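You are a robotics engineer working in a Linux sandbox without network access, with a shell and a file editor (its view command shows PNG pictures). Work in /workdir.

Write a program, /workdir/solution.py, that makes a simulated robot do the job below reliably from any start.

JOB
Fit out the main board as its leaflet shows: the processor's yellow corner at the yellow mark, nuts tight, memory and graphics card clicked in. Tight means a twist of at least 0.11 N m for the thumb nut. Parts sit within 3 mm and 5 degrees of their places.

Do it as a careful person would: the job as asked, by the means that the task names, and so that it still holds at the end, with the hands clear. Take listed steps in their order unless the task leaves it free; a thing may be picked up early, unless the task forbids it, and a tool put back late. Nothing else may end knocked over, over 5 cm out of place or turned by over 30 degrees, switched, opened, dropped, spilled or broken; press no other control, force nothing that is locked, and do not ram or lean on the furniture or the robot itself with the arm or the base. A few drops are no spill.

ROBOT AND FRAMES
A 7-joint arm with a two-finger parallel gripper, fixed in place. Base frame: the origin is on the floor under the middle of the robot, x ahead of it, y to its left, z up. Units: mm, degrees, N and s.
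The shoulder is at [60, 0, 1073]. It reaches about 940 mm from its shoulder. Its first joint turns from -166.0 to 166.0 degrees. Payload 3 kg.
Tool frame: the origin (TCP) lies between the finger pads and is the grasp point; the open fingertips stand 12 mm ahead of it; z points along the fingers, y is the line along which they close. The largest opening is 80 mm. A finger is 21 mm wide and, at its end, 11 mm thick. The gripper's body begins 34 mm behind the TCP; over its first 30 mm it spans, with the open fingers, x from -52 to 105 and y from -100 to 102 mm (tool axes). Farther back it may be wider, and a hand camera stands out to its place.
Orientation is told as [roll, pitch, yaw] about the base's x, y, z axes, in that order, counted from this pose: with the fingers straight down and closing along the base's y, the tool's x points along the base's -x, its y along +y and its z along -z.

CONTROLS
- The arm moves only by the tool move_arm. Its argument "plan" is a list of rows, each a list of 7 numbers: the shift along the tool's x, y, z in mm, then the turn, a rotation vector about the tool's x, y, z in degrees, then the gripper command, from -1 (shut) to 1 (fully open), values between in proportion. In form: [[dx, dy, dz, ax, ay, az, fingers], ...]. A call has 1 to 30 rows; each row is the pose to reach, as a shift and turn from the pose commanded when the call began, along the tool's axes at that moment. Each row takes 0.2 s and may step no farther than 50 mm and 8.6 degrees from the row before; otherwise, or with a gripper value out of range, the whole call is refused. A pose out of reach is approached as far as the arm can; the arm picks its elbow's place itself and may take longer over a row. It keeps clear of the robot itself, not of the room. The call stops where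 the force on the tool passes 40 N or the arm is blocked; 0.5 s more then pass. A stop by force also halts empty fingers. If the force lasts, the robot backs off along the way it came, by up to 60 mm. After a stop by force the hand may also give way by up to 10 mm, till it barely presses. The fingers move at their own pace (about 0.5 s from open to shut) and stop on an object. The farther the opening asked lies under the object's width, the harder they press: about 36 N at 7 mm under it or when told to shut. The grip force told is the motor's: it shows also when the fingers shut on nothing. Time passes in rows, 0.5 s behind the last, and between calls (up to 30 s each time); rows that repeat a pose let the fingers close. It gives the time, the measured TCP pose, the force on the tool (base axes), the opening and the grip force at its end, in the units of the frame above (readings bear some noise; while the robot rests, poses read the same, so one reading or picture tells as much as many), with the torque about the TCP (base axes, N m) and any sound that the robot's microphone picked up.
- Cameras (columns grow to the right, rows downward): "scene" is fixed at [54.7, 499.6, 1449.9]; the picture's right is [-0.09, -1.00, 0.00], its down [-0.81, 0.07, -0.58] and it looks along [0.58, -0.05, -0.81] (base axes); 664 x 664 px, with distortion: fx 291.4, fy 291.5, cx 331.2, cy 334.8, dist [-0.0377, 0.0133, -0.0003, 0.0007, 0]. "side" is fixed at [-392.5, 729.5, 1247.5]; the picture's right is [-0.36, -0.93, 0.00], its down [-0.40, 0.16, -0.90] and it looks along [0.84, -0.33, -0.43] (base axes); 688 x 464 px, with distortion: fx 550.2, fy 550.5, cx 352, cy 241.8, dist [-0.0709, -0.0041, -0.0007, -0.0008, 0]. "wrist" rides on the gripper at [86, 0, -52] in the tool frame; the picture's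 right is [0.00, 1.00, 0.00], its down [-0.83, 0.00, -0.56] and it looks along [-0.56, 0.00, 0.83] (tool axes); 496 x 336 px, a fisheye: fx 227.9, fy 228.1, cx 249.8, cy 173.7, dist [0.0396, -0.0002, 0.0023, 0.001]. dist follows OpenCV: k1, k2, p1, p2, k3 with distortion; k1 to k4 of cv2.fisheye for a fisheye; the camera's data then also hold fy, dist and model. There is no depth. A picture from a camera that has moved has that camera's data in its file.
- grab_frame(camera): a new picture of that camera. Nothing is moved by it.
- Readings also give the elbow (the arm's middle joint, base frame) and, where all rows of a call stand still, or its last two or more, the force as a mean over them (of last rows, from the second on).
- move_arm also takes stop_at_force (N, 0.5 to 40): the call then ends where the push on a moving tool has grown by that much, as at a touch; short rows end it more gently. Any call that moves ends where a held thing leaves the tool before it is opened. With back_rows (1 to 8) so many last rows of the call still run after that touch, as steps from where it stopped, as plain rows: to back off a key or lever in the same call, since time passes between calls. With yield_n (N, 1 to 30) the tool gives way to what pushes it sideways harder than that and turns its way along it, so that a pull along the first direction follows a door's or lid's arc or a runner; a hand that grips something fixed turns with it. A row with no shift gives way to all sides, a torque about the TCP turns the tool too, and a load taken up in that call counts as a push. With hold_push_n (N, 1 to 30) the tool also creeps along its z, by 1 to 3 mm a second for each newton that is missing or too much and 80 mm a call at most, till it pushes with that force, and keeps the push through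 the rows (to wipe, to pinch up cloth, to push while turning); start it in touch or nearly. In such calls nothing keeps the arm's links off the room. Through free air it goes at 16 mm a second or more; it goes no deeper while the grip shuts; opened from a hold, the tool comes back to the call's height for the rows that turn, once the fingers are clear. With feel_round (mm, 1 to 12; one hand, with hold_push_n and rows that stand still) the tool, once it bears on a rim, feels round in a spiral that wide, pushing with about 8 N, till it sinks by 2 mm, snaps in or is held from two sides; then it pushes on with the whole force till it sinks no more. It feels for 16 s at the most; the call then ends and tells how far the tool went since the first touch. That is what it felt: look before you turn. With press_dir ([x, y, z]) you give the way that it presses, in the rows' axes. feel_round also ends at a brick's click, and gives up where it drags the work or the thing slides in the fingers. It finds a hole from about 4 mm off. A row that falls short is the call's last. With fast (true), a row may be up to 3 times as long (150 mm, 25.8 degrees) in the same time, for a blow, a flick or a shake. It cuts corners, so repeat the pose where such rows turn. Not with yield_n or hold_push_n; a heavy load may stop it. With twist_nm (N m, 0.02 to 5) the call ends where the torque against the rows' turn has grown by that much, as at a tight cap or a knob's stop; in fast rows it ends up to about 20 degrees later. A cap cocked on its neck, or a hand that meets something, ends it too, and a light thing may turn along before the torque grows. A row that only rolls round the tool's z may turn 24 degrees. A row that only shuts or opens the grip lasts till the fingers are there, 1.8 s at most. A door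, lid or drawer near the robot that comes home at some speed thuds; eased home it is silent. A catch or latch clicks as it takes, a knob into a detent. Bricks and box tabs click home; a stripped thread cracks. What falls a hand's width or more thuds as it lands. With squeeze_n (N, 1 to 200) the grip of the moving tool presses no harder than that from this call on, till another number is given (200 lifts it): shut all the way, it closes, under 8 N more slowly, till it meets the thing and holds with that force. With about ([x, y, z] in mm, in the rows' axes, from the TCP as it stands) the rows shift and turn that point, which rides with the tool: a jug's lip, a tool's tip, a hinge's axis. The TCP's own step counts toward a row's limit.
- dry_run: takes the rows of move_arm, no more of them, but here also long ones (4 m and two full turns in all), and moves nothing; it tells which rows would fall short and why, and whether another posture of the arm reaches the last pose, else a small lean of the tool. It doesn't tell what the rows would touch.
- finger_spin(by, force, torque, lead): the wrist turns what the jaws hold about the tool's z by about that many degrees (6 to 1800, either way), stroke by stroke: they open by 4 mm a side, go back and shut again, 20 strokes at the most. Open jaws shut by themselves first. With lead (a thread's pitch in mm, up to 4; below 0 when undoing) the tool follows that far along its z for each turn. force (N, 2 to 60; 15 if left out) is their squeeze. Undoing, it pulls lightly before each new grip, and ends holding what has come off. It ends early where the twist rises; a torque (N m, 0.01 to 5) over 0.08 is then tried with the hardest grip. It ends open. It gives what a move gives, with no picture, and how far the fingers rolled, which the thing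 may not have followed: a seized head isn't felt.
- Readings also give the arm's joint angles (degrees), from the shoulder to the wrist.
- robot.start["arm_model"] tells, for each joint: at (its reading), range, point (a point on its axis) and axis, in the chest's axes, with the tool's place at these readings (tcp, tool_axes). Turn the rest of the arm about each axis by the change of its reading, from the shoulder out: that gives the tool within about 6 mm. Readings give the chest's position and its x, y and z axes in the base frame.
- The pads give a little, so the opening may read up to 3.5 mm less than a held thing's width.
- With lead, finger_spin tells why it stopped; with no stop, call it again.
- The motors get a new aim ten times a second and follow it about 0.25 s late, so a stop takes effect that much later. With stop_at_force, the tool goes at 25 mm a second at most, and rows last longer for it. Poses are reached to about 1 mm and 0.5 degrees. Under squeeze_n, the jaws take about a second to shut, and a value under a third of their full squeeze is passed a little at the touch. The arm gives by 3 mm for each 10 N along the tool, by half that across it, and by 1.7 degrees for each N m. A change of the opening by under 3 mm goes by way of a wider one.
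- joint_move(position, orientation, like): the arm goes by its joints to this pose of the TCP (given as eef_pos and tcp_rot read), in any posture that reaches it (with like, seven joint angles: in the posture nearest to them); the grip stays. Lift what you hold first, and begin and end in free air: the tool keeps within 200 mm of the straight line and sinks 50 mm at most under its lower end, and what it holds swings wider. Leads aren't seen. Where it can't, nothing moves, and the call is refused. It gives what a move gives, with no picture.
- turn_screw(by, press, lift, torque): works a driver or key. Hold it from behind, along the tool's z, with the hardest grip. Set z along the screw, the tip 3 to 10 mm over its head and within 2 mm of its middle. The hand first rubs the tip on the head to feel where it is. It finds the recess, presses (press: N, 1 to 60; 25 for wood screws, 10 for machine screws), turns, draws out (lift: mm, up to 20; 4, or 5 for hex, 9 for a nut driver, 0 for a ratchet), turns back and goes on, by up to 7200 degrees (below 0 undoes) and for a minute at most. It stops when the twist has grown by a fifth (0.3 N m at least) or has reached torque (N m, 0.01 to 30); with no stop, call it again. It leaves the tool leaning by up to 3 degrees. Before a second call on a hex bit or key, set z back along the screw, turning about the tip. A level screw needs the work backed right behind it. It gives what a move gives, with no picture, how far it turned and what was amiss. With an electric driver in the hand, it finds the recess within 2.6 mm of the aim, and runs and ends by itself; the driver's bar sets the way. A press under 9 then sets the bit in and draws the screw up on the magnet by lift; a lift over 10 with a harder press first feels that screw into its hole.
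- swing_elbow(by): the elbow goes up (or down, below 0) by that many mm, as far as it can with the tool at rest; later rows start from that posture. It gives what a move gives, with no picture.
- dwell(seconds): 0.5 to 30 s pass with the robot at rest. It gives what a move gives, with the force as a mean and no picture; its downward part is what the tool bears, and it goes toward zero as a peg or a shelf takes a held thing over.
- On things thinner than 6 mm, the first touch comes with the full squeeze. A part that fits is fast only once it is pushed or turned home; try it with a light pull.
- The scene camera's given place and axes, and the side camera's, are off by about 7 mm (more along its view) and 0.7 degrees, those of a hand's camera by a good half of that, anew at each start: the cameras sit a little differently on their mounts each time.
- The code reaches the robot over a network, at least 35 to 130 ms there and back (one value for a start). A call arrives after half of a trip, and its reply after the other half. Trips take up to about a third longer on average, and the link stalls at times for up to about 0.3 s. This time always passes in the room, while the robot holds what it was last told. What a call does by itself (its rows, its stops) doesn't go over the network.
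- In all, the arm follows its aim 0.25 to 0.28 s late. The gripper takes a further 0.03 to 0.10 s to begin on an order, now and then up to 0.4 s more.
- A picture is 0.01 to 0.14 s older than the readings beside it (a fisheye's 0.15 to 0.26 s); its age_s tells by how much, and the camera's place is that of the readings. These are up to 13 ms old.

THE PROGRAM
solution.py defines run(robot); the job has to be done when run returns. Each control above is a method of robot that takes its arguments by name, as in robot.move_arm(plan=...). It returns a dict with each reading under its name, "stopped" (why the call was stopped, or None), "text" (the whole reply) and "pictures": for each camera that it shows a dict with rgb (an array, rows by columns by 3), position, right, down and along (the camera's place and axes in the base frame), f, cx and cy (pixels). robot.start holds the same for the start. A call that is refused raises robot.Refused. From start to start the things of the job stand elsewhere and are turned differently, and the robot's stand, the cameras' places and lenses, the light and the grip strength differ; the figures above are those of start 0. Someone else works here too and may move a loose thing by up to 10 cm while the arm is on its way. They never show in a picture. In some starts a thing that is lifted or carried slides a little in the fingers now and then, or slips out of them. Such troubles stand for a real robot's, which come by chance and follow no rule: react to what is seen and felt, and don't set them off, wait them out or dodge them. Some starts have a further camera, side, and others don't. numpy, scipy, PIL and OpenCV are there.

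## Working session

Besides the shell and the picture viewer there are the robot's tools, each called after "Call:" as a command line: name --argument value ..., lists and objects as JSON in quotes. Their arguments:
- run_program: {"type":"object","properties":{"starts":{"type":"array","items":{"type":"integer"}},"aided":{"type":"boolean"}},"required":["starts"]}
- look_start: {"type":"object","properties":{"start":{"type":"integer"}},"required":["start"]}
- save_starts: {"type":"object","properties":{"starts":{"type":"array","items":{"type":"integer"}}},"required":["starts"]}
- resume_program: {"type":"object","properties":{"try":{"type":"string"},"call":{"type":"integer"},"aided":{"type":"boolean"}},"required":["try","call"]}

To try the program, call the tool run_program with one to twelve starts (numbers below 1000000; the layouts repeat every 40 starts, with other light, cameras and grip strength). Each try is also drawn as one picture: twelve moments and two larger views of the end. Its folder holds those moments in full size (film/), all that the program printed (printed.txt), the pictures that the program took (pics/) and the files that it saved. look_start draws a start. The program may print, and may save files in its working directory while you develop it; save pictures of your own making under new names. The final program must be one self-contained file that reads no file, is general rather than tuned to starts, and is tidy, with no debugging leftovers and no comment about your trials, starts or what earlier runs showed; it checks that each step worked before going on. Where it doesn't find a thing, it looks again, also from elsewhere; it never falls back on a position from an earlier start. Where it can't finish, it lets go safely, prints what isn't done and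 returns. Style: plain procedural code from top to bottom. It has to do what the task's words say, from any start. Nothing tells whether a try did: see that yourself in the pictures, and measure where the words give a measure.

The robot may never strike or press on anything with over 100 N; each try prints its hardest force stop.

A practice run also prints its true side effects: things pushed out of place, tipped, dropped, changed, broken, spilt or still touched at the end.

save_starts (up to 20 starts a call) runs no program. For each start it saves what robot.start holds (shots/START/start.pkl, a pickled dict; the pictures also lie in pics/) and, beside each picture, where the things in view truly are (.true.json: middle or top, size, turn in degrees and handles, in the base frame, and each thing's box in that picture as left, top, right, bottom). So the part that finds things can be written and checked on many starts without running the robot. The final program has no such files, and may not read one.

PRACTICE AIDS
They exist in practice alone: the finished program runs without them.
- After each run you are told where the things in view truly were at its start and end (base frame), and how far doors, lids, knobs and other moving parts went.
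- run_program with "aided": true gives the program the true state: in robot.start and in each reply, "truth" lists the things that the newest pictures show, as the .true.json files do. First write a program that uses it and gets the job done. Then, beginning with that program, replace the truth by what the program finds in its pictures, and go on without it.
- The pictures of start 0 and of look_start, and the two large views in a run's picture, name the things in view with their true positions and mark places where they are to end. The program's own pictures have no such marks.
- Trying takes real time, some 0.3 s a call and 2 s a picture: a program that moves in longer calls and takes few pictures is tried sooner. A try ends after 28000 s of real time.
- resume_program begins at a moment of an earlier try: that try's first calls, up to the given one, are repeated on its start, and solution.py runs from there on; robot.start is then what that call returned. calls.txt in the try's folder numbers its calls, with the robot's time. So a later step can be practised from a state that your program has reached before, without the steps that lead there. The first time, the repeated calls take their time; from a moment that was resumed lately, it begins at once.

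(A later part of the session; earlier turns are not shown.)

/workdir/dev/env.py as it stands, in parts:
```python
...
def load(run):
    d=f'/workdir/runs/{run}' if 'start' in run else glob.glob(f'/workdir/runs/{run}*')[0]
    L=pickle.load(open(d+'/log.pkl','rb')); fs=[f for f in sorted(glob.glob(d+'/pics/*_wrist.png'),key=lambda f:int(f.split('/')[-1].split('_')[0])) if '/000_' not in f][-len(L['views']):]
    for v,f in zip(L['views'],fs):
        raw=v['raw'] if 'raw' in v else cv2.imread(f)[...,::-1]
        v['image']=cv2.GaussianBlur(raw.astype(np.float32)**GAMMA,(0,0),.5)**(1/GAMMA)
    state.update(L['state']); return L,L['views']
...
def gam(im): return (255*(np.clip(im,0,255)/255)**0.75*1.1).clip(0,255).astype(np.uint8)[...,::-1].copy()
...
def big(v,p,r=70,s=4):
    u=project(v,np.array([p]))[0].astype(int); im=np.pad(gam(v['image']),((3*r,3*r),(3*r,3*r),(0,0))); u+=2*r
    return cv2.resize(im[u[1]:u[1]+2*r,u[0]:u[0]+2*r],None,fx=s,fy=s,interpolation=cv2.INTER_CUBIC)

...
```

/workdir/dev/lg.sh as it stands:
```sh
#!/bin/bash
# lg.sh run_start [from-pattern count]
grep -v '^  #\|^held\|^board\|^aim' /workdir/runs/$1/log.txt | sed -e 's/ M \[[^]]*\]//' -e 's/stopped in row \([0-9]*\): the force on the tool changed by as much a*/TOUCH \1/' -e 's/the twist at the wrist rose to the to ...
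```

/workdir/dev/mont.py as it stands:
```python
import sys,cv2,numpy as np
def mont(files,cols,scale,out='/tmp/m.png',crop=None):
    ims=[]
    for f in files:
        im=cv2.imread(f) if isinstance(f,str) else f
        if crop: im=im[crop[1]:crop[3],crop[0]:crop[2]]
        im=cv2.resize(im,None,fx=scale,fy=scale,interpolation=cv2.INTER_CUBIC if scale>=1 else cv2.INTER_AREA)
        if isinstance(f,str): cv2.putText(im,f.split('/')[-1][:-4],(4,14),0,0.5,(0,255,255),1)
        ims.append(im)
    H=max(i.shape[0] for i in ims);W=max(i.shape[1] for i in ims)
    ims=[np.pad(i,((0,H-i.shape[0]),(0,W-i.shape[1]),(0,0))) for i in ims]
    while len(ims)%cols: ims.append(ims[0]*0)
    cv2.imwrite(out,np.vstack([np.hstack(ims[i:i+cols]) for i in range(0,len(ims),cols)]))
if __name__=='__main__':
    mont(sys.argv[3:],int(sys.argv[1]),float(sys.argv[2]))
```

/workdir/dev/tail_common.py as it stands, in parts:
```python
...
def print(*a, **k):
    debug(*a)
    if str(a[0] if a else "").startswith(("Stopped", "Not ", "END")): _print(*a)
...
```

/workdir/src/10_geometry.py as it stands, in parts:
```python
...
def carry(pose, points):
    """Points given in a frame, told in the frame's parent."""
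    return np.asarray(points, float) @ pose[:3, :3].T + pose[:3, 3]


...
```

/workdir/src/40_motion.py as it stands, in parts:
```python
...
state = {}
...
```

View /tmp/m.png

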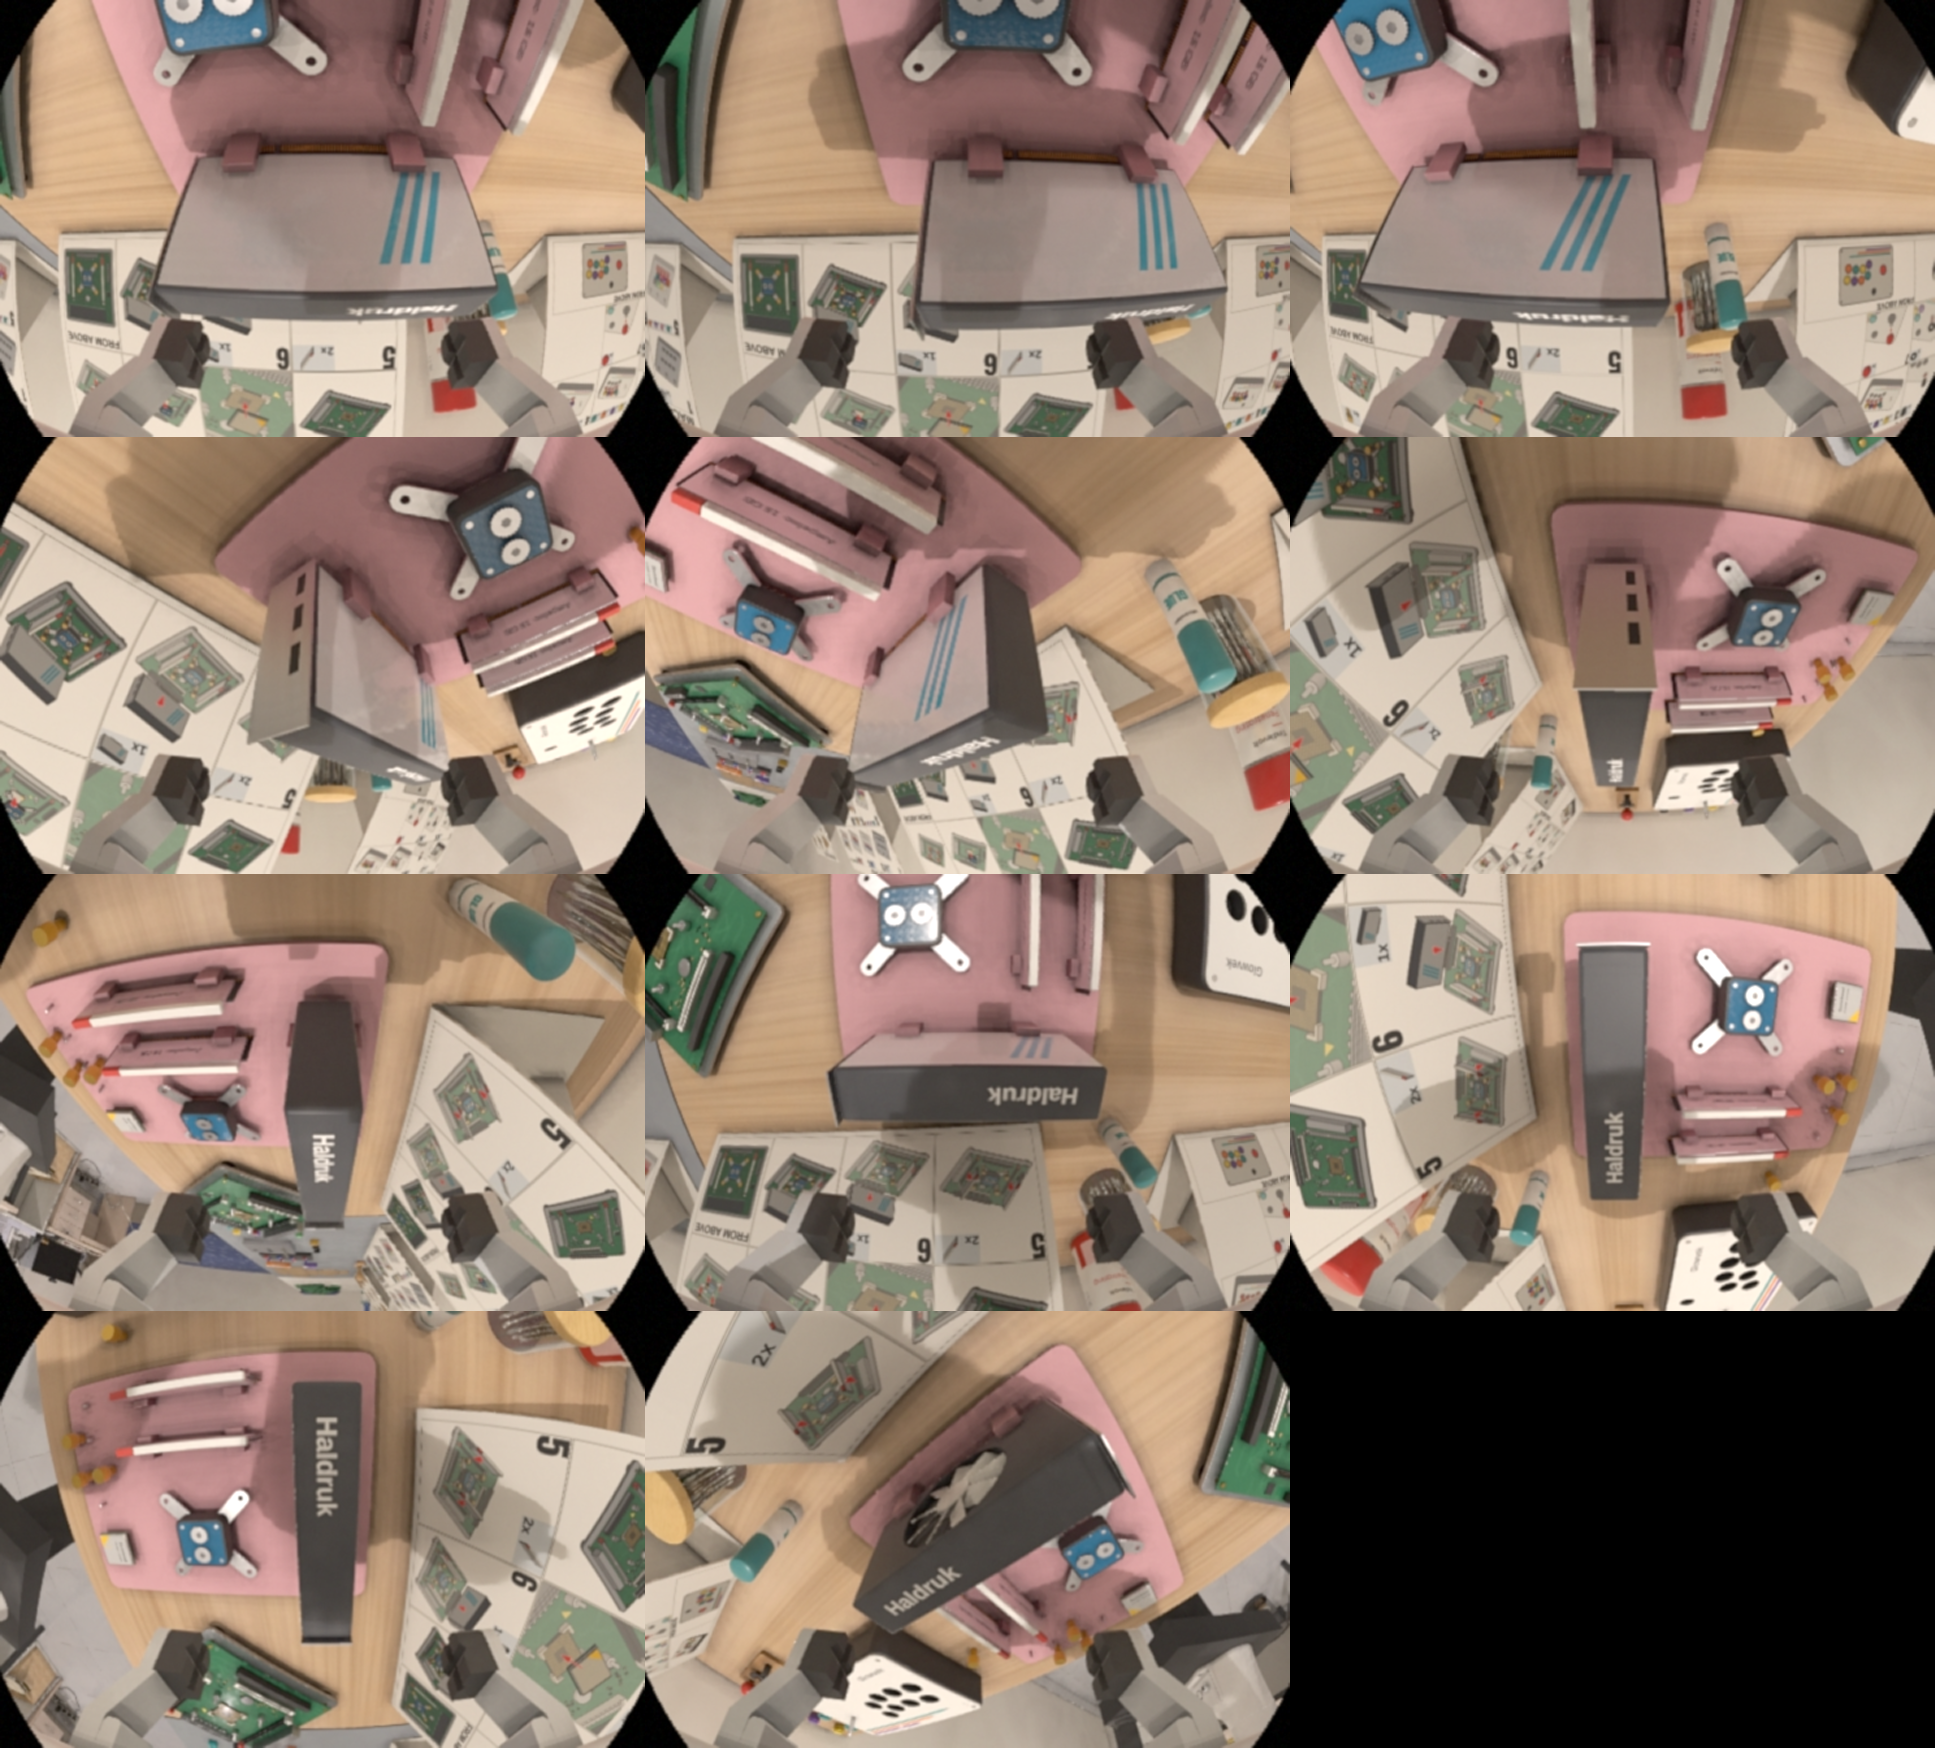

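```bash
cd /workdir
dev/lg.sh 022_start4 | head -120; for r in 022_start7 022_start8; do dev/lg.sh $r | sed -n '/===== processor/,/===== water/p' | head -40; done
```

```text
calibrated (628.87 422.59 766.83 | yaw 6.31 tilt 0.00) [ 88.9   -1.33 -54.35]
holder (389.82 616.32 749.00 | yaw -47.94 tilt 0.00) 0.55
survey 
   thumb nut (329.61 573.07 762.00 | yaw -180.00 tilt 179.98) 0.98 
   graphics card (477.73 694.82 804.46 | yaw -48.01 tilt 0.73) 0.88 
   thumb nut (263.91 462.38 753.00 | yaw 0.00 tilt 0.01) 0.87 
   thumb nut (219.78 615.56 762.00 | yaw -0.00 tilt 0.01) 0.83 
   processor (340.60 490.62 764.24 | yaw -47.80 tilt 0.03) 0.82 
   thumb nut (172.07 534.36 753.00 | yaw 0.00 tilt 0.02) 0.79 
   memory stick (352.92 647.45 769.50 | yaw -47.74 tilt 0.01) 0.76 
   water block (453.10 588.38 764.56 | yaw 142.91 tilt 8.57) 0.76 
   memory stick (319.28 684.75 769.48 | yaw -48.14 tilt 0.01) 0.75
===== processor
see processor (341.35 490.35 760.86 | yaw -48.12 tilt 0.18) [0.85] 
grasp processor 3 (0.00 0.00 10.50 | 127.28 -127.28 -0.00) w 40 52 tool (341.35 490.32 771.36 | yaw 41.88 tilt 0.18)
see processor (341.11 490.72 760.07 | yaw -48.11 tilt 0.68) [0.84] 
shut t 63.5 F [0.13, 0.15, 0.01] w 39.1 33.0 |  
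TROUBLE the arm was stopped on its way
 t 68.3 F [1.0, -1.7, -0.5] w 0.0 23.0 | stopped in row 11: the held thing left the tool; the command 
holder (390.19 616.45 749.00 | yaw -47.92 tilt 0.00) 0.54
survey 
   thumb nut (329.02 571.21 762.01 | yaw -0.00 tilt 0.01) 0.96 
   thumb nut (172.13 534.32 752.98 | yaw 0.00 tilt 0.04) 0.89 
   graphics card (477.67 694.61 804.48 | yaw -48.23 tilt 0.50) 0.86 
   memory stick (320.01 685.20 769.51 | yaw -47.72 tilt 0.01) 0.83 
   water block (453.33 588.40 764.57 | yaw 142.74 tilt 8.77) 0.81 
   memory stick (353.63 647.79 769.49 | yaw -47.81 tilt 0.00) 0.79 
   thumb nut (220.37 615.10 762.00 | yaw 0.00 tilt 0.01) 0.75 
   thumb nut (264.46 463.00 753.01 | yaw -0.00 tilt 0.01) 0.73
holder (390.08 616.48 749.00 | yaw -47.95 tilt 0.00) 0.55
survey 
   thumb nut (328.92 571.08 762.01 | yaw -0.00 tilt 0.01) 0.94 
   memory stick (320.04 685.06 769.50 | yaw -47.80 tilt 0.01) 0.90 
   graphics card (477.57 694.37 804.27 | yaw -48.27 tilt 0.44) 0.87 
   thumb nut (172.01 534.44 752.98 | yaw 0.00 tilt 0.03) 0.83 
   water block (453.45 588.46 763.76 | yaw 142.82 tilt 8.65) 0.80 
   memory stick (353.62 647.66 769.43 | yaw -47.89 tilt 0.01) 0.80 
   thumb nut (220.46 615.17 762.00 | yaw 0.00 tilt 0.02) 0.77 
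   thumb nut (264.48 463.17 753.01 | yaw -0.00 tilt 0.01) 0.73
holder (390.05 616.32 749.00 | yaw -47.93 tilt 0.00) 0.54
survey 
   thumb nut (328.80 571.18 762.01 | yaw -0.00 tilt 0.01) 0.94 
   thumb nut (261.57 459.12 754.14 | yaw 161.23 tilt 25.57) 0.90 
   graphics card (477.63 694.60 804.29 | yaw -48.35 tilt 0.50) 0.86 
   thumb nut (171.91 534.42 752.98 | yaw 0.00 tilt 0.03) 0.86 
   water block (453.04 588.27 764.97 | yaw 142.72 tilt 8.68) 0.82 
   memory stick (353.44 647.73 769.52 | yaw -47.99 tilt 0.01) 0.80 
   thumb nut (220.18 615.14 761.99 | yaw 0.00 tilt 0.01) 0.78 
   memory stick (319.70 685.43 769.48 | yaw -48.00 tilt 0.00) 0.77
TROUBLE no processor was found
 t 400.4 F [0.17, -0.44, -0.16] w 79.7 0.0 |  
holder (389.63 616.52 749.00 | yaw -47.93 tilt 0.00) 0.56
survey 
   thumb nut (328.54 571.35 762.01 | yaw -0.00 tilt 0.02) 0.96 
   memory stick (319.56 685.38 769.44 | yaw -47.87 tilt 0.02) 0.87 
   thumb nut (171.56 534.58 752.98 | yaw 0.00 tilt 0.03) 0.87 
   graphics card (477.21 694.49 804.19 | yaw -48.38 tilt 0.43) 0.87 
   water block (452.82 588.48 764.11 | yaw -37.13 tilt 8.70) 0.82 
   thumb nut (219.73 615.29 761.99 | yaw 0.00 tilt 0.03) 0.78 
   memory stick (353.20 647.92 769.43 | yaw -47.94 tilt 0.01) 0.78 
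   thumb nut (263.77 463.30 753.01 | yaw 0.00 tilt 0.01) 0.76 
   processor (474.31 449.25 745.78 | yaw -18.15 tilt 0.14) 0.72
see processor (476.13 447.15 742.76 | yaw -18.68 tilt 0.23) [0.85] 
grasp processor 78 (0.00 0.00 10.50 | 0.00 180.00 0.00) w 40 52 tool (476.18 447.15 753.26 | yaw -18.68 tilt 0.23)
see processor (476.11 447.49 742.12 | yaw -18.50 tilt 0.22) [0.84] 
shut t 463.6 F [-0.07, -0.03, -0.09] w 38.7 32.9 |  
TROUBLE the arm was stopped on its way
 t 467.7 F [2.4, -2.4, -1.1] w 0.2 25.4 | stopped in row 8: the held thing left the tool; the commande 
holder (390.07 616.34 749.00 | yaw -47.91 tilt 0.00) 0.55
survey 
   thumb nut (328.93 571.08 762.01 | yaw -0.00 tilt 0.01) 0.92 
   graphics card (477.66 694.68 804.11 | yaw -48.17 tilt 0.48) 0.87 
   thumb nut (171.95 534.39 752.98 | yaw 0.00 tilt 0.02) 0.85 
   memory stick (320.04 685.31 769.48 | yaw -47.66 tilt 0.01) 0.83 
   water block (453.10 588.32 764.73 | yaw -37.25 tilt 8.67) 0.82 
   memory stick (353.20 647.44 769.50 | yaw -47.81 tilt 0.01) 0.79 
   thumb nut (220.13 615.15 762.00 | yaw 0.00 tilt 0.02) 0.78 
   thumb nut (264.19 462.76 753.01 | yaw -0.00 tilt 0.01) 0.77
holder (389.92 616.67 749.00 | yaw -47.93 tilt 0.00) 0.53
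survey 
   thumb nut (329.00 571.31 762.00 | yaw -0.00 tilt 0.02) 0.91 
   thumb nut (171.99 534.26 752.97 | yaw 0.00 tilt 0.02) 0.87 
   graphics card (477.50 694.65 804.35 | yaw -48.26 tilt 0.52) 0.86 
   water block (453.10 588.64 764.40 | yaw 142.83 tilt 8.39) 0.80 
   thumb nut (220.22 615.37 762.00 | yaw 0.00 tilt 0.02) 0.79 
   thumb nut (263.83 462.94 753.00 | yaw 0.00 tilt 0.01) 0.78 
   memory stick (353.25 647.85 769.49 | yaw -47.95 tilt 0.01) 0.77 
   memory stick (319.63 685.31 769.47 | yaw -47.56 tilt 0.01) 0.73
holder (390.40 616.62 749.00 | yaw -47.93 tilt 0.00) 0.55
survey 
   thumb nut (329.17 571.32 762.01 | yaw -0.00 tilt 0.02) 0.97 
   memory stick (320.22 685.51 769.43 | yaw -47.93 tilt 0.01) 0.89 
   thumb nut (172.32 534.42 752.98 | yaw 0.00 tilt 0.03) 0.88 
   graphics card (477.93 694.60 804.38 | yaw -48.17 tilt 0.48) 0.88 
   water block (453.69 588.58 764.07 | yaw -37.07 tilt 8.55) 0.81 
   thumb nut (220.66 615.38 762.00 | yaw 0.00 tilt 0.02) 0.80 
   thumb nut (264.57 463.13 752.99 | yaw 0.00 tilt 0.01) 0.78 
   memory stick (353.71 647.82 769.43 | yaw -47.79 tilt 0.01) 0.77 
   processor (286.07 677.20 762.70 | yaw 1.13 tilt 37.73) 0.56
TROUBLE no processor was found
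 t 812.4 F [0.18, -0.26, 0.32] w 80.1 0.0 |  
holder (390.04 616.37 749.00 | yaw -47.96 tilt 0.00) 0.54
survey 
   thumb nut (328.67 571.01 762.01 | yaw -0.00 tilt 0.01) 0.94 
   graphics card (477.59 694.39 804.35 | yaw -48.20 tilt 0.44) 0.89 
   thumb nut (171.92 534.34 752.98 | yaw 0.00 tilt 0.03) 0.86 
   water block (453.26 588.27 764.14 | yaw 142.75 tilt 8.80) 0.81 
   thumb nut (220.29 615.34 762.00 | yaw 0.00 tilt 0.01) 0.79 
   memory stick (353.09 647.45 769.47 | yaw -47.79 tilt 0.00) 0.79 
   memory stick (319.77 685.24 769.45 | yaw -48.05 tilt 0.01) 0.76 
   thumb nut (264.06 462.87 753.01 | yaw -0.00 tilt 0.01) 0.74 
   processor (285.79 676.51 762.43 | yaw -0.43 tilt 38.19) 0.56
see processor (290.74 679.12 763.15 | yaw 0.95 tilt 41.75) [0.18, 0.13] fallen
TROUBLE the processor is no longer where it was seen
 t 930.7 F [-0.02, -0.22, 0.36] w 80.1 0.0 |  
holder (390.37 616.60 748.99 | yaw -47.93 tilt 0.00) 0.53
survey 
   thumb nut (329.06 571.15 762.01 | yaw -0.00 tilt 0.01) 0.94 
   graphics card (477.81 694.71 804.41 | yaw -48.20 tilt 0.53) 0.88 
   processor (567.20 420.75 774.60 | yaw 12.10 tilt 19.59) 0.87 
===== processor
see processor (417.45 461.14 762.41 | yaw -41.23 tilt 0.05) [0.87] 
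grasp processor 2 (0.00 0.00 10.50 | 127.28 -127.28 -0.00) w 40 52 tool (417.46 461.14 772.91 | yaw 48.77 tilt 0.05)
see processor (417.18 462.17 761.03 | yaw -41.13 tilt 0.84) [0.87] 
shut t 82.9 F [-0.01, 0.14, 0.22] w 38.5 23.0 |  
TROUBLE the arm was stopped on its way
 t 84.0 F [-0.4, -0.4, 0.8] w 0.0 13.9 | stopped in row 3: the held thing left the tool; the commande 
holder (451.26 592.88 749.00 | yaw -41.10 tilt 0.00) 0.45
survey 
   thumb nut (210.70 573.43 748.02 | yaw -141.35 tilt 89.99) 0.96 
   water block (525.69 534.56 762.00 | yaw 136.42 tilt 3.24) 0.90 
   thumb nut (378.02 530.03 761.96 | yaw 0.00 tilt 0.03) 0.88 
   thumb nut (240.06 646.79 752.95 | yaw -0.00 tilt 0.01) 0.88 
   thumb nut (328.45 539.63 762.01 | yaw -0.00 tilt 0.00) 0.88 
   graphics card (528.77 681.13 805.31 | yaw -41.21 tilt 0.51) 0.88 
   memory stick (373.09 653.48 769.43 | yaw -40.83 tilt 0.01) 0.80 
   processor (435.20 446.54 756.69 | yaw -42.50 tilt 18.40) 0.77 
   memory stick (411.40 620.57 769.43 | yaw -40.75 tilt 0.01) 0.76 
   processor (591.66 237.96 777.19 | yaw -167.62 tilt 20.06) 0.50
see processor (435.21 446.55 757.30 | yaw -40.97 tilt 17.73) [0.72, 0.7] fallen
grasp processor 28 (0.00 0.00 10.50 | 180.00 -0.00 0.00) w 40 52 tool (437.70 444.55 767.30 | yaw 139.03 tilt 17.73)
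see processor (435.09 446.46 757.31 | yaw -40.94 tilt 18.04) [0.72, 0.71] fallen
shut t 207.3 F [-0.23, -0.05, 0.01] w 39.1 22.7 |  
down (0.19 0.55 1.66 | -0.23 -0.15 -0.06) t 240.5 F [-0.1, -0.1, -0.1] w 39.1 23.3 | TOUCH 5 
lean (-0.30 0.22 0.06 | 0.08 0.15 -0.16) t 242.5 F [-2.29, 0.46, 2.83] w 39.1 23.0 |  
fitted? processor (0.09 0.19 0.15 | 0.04 0.15 -0.21) 0.81
===== water block
===== processor
see processor (612.62 187.87 761.76 | yaw -92.11 tilt 0.22) [0.87] 
grasp processor 5 (0.00 0.00 10.50 | 180.00 -0.00 0.00) w 40 52 tool (612.61 187.83 772.26 | yaw 87.89 tilt 0.22)
see processor (613.01 188.46 760.86 | yaw -92.14 tilt 0.68) [0.86] 
shut t 72.7 F [-0.66, -0.32, 2.79] w 38.3 33.5 |  
TROUBLE the arm was stopped on its way
 t 73.8 F [-0.2, 0.3, 0.2] w 0.0 24.6 | stopped in row 3: the held thing left the tool; the commande 
holder (736.18 245.74 749.00 | yaw -92.01 tilt 0.00) 0.5
survey 
   water block (733.72 199.70 765.50 | yaw -91.96 tilt 0.30) 0.91 
   thumb nut (707.42 411.87 752.98 | yaw 0.00 tilt 0.03) 0.85 
   graphics card (853.51 241.18 804.26 | yaw -92.37 tilt 0.58) 0.84 
   memory stick (731.47 293.69 769.52 | yaw -91.84 tilt 0.00) 0.83 
   processor (608.26 189.68 762.18 | yaw -92.02 tilt 0.08) 0.82 
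   thumb nut (585.53 293.91 763.92 | yaw 79.94 tilt 27.11) 0.81 
   memory stick (733.25 343.93 769.50 | yaw -92.01 tilt 0.01) 0.81 
   thumb nut (663.07 261.65 762.01 | yaw -0.00 tilt 0.01) 0.79 
   thumb nut (609.84 251.21 761.99 | yaw 0.00 tilt 0.02) 0.77
see processor (607.44 188.18 761.43 | yaw -91.53 tilt 0.20) [0.85] 
grasp processor 5 (0.00 0.00 10.50 | 127.28 127.28 0.00) w 40 52 tool (607.42 188.15 771.93 | yaw 178.47 tilt 0.20)
see processor (607.96 189.41 759.66 | yaw -91.81 tilt 0.73) [0.78] 
shut t 116.3 F [0.03, 0.1, 0.24] w 38.6 33.8 |  
down (-0.12 -0.39 2.01 | -0.09 0.13 -0.10) t 166.9 F [0.2, 0.9, -0.3] w 38.6 34.2 | TOUCH 5 
lean (-0.14 -0.49 0.21 | -0.09 0.23 -0.00) t 168.9 F [-1.47, 0.37, 3.05] w 38.6 33.7 |  
fitted? processor (0.16 -0.31 0.31 | 0.27 -0.02 -0.02) 0.81
===== water block
```

```bash
cd /workdir; cat > /tmp/a.py <<'E'
exec(open('/workdir/dev/env.py').read())
L=pickle.load(open('runs/010_start33/log.pkl','rb')); V=L['views']; state.update(L['state'])
print(state.keys())
ims=[]
for v in V[8:12]:
    T=L['T']; 
print(T.keys() if isinstance(T,dict) else T)
B=V[-1]['board']; state['mount']=V[-1]['mount']
a=[big(v,carry(B,(0,-24,3)),60,5) for v in V[1:5]]
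mont(a+[gam(v['image'])[:, 80:416] for v in V[8:12]],4,0.8)
E
python3 /tmp/a.py
```

```text
dict_keys(['loose', 'fitted', 'held', 'met', 'empty', 'placed', 'tool', 'width', 'aim', 'fingers', 'mount', 'board'])
dict_keys(['processor', 'water block', 'thumb nut', 'memory stick', 'graphics card'])
```

View /tmp/m.png

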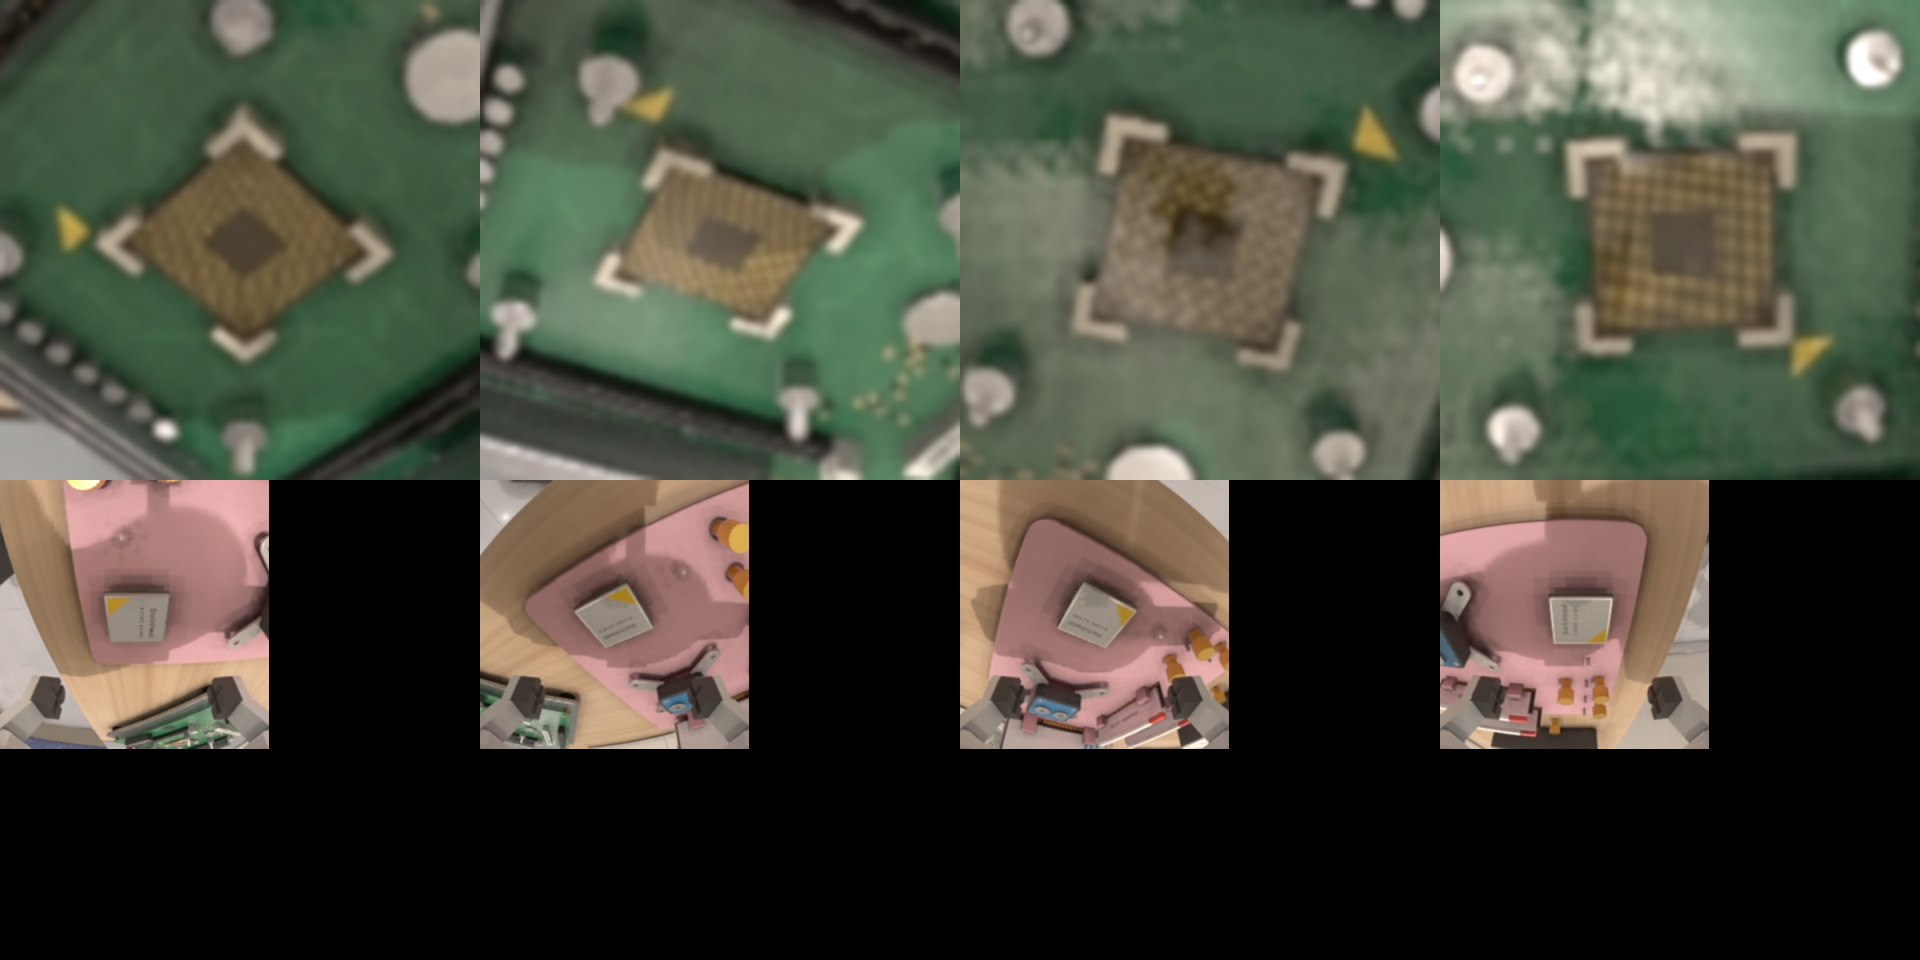

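```bash
cd /workdir; dev/lg.sh 022_start4 | sed -n '120,400p' | grep -v '^   \(thumb\|mem\|gra\|wat\)\|^survey\|^holder'; grep -h '^held\|^aim\|^down\|^lean\|^shut' runs/022_start35/log.txt | head -8 | cut -c1-150
```

```text
   processor (567.20 420.75 774.60 | yaw 12.10 tilt 19.59) 0.87 
see processor (565.70 420.51 776.07 | yaw 11.43 tilt 18.71) [0.77, 0.75] fallen
grasp processor 48 (0.00 0.00 10.50 | 0.00 180.00 0.00) w 40 52 tool (569.04 420.90 786.01 | yaw 11.43 tilt 18.71)
see processor (565.70 420.38 776.02 | yaw 11.27 tilt 18.49) [0.75, 0.73] fallen
TROUBLE the hand met something on its way to the processor
 t 1005.3 F [-0.1, -0.5, -0.1] w 51.8 0.1 | TOUCH 10 
   processor (300.37 645.34 767.72 | yaw -20.57 tilt 21.73) 0.72 
   processor (571.26 351.32 787.25 | yaw 21.11 tilt 7.65) 0.59
see processor (324.15 665.49 758.73 | yaw -47.16 tilt 0.55) [np.float64(0.06), 0.2] 
TROUBLE the processor is no longer where it was seen
 t 1097.8 F [0.05, 0.03, 0.08] w 80.2 0.1 |  
   processor (566.33 420.88 775.53 | yaw 11.86 tilt 19.87) 0.84 
see processor (565.70 420.41 776.04 | yaw 11.80 tilt 18.33) [0.74, 0.72] fallen
grasp processor 73 (0.00 0.00 10.50 | 0.00 180.00 0.00) w 40 52 tool (568.98 420.82 786.01 | yaw 11.80 tilt 18.33)
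see processor (565.75 420.37 776.03 | yaw 11.57 tilt 18.24) [0.75, 0.73] fallen
TROUBLE the hand met something on its way to the processor
 t 1277.8 F [-0.6, -0.2, 1.3] w 52.0 0.1 | TOUCH 10 
   processor (567.41 420.74 774.66 | yaw 12.05 tilt 19.94) 0.86 
see processor (565.74 420.35 776.20 | yaw 11.66 tilt 18.81) [0.75, 0.73] fallen
grasp processor 99 (0.00 0.00 10.50 | 0.00 180.00 0.00) w 40 52 tool (569.10 420.74 786.14 | yaw 11.66 tilt 18.81)
see processor (565.67 420.44 776.14 | yaw 11.85 tilt 18.72) [0.74, 0.72] fallen
TROUBLE the hand met something on its way to the processor
 t 1346.2 F [0.6, 0.1, 0.2] w 52.2 0.0 | TOUCH 10 
   processor (566.85 420.70 774.85 | yaw 11.86 tilt 19.70) 0.86 
see processor (565.44 420.27 776.30 | yaw 11.53 tilt 18.37) [0.76, 0.74] fallen
grasp processor 128 (0.00 0.00 10.50 | 0.00 180.00 0.00) w 40 52 tool (568.72 420.70 786.26 | yaw 11.53 tilt 18.37)
see processor (565.48 420.37 776.21 | yaw 11.83 tilt 18.51) [0.75, 0.73] fallen
TROUBLE the hand met something on its way to the processor
 t 1515.3 F [-0.4, -0.5, 1.6] w 51.8 0.0 | TOUCH 10 
Stopped: the hand met something on its way to the processor. Not fitted: processor, water block, thumb nut, thumb nut, thumb nut, thumb nut, memory stick, memory stick, graphics card.
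END real 1750 cpu 912 {'grab_frame': (136, 186), 'move_arm': (196, 432)} fitted 0
shut t 100.7 F [0.11, 0.13, -0.11] M [0.0, 0.01, -0.02] w 38.9 27.5 |  
held (-0.02 0.27 -0.05 | 0.09 -0.02 -0.18) 0.8
held (-0.03 0.16 -0.10 | -0.01 -0.06 0.03) 0.88
aim (0.29 0.38 5.55 | 0.12 0.05 0.53)
held (-0.00 -0.02 -0.02 | -0.01 -0.00 0.02) 0.88
aim (0.09 -0.39 4.44 | 0.13 0.06 0.05)
held (-0.01 -0.01 0.01 | 0.02 -0.00 -0.04) 0.89
aim (0.10 -0.02 5.31 | 0.13 0.04 0.13)
```

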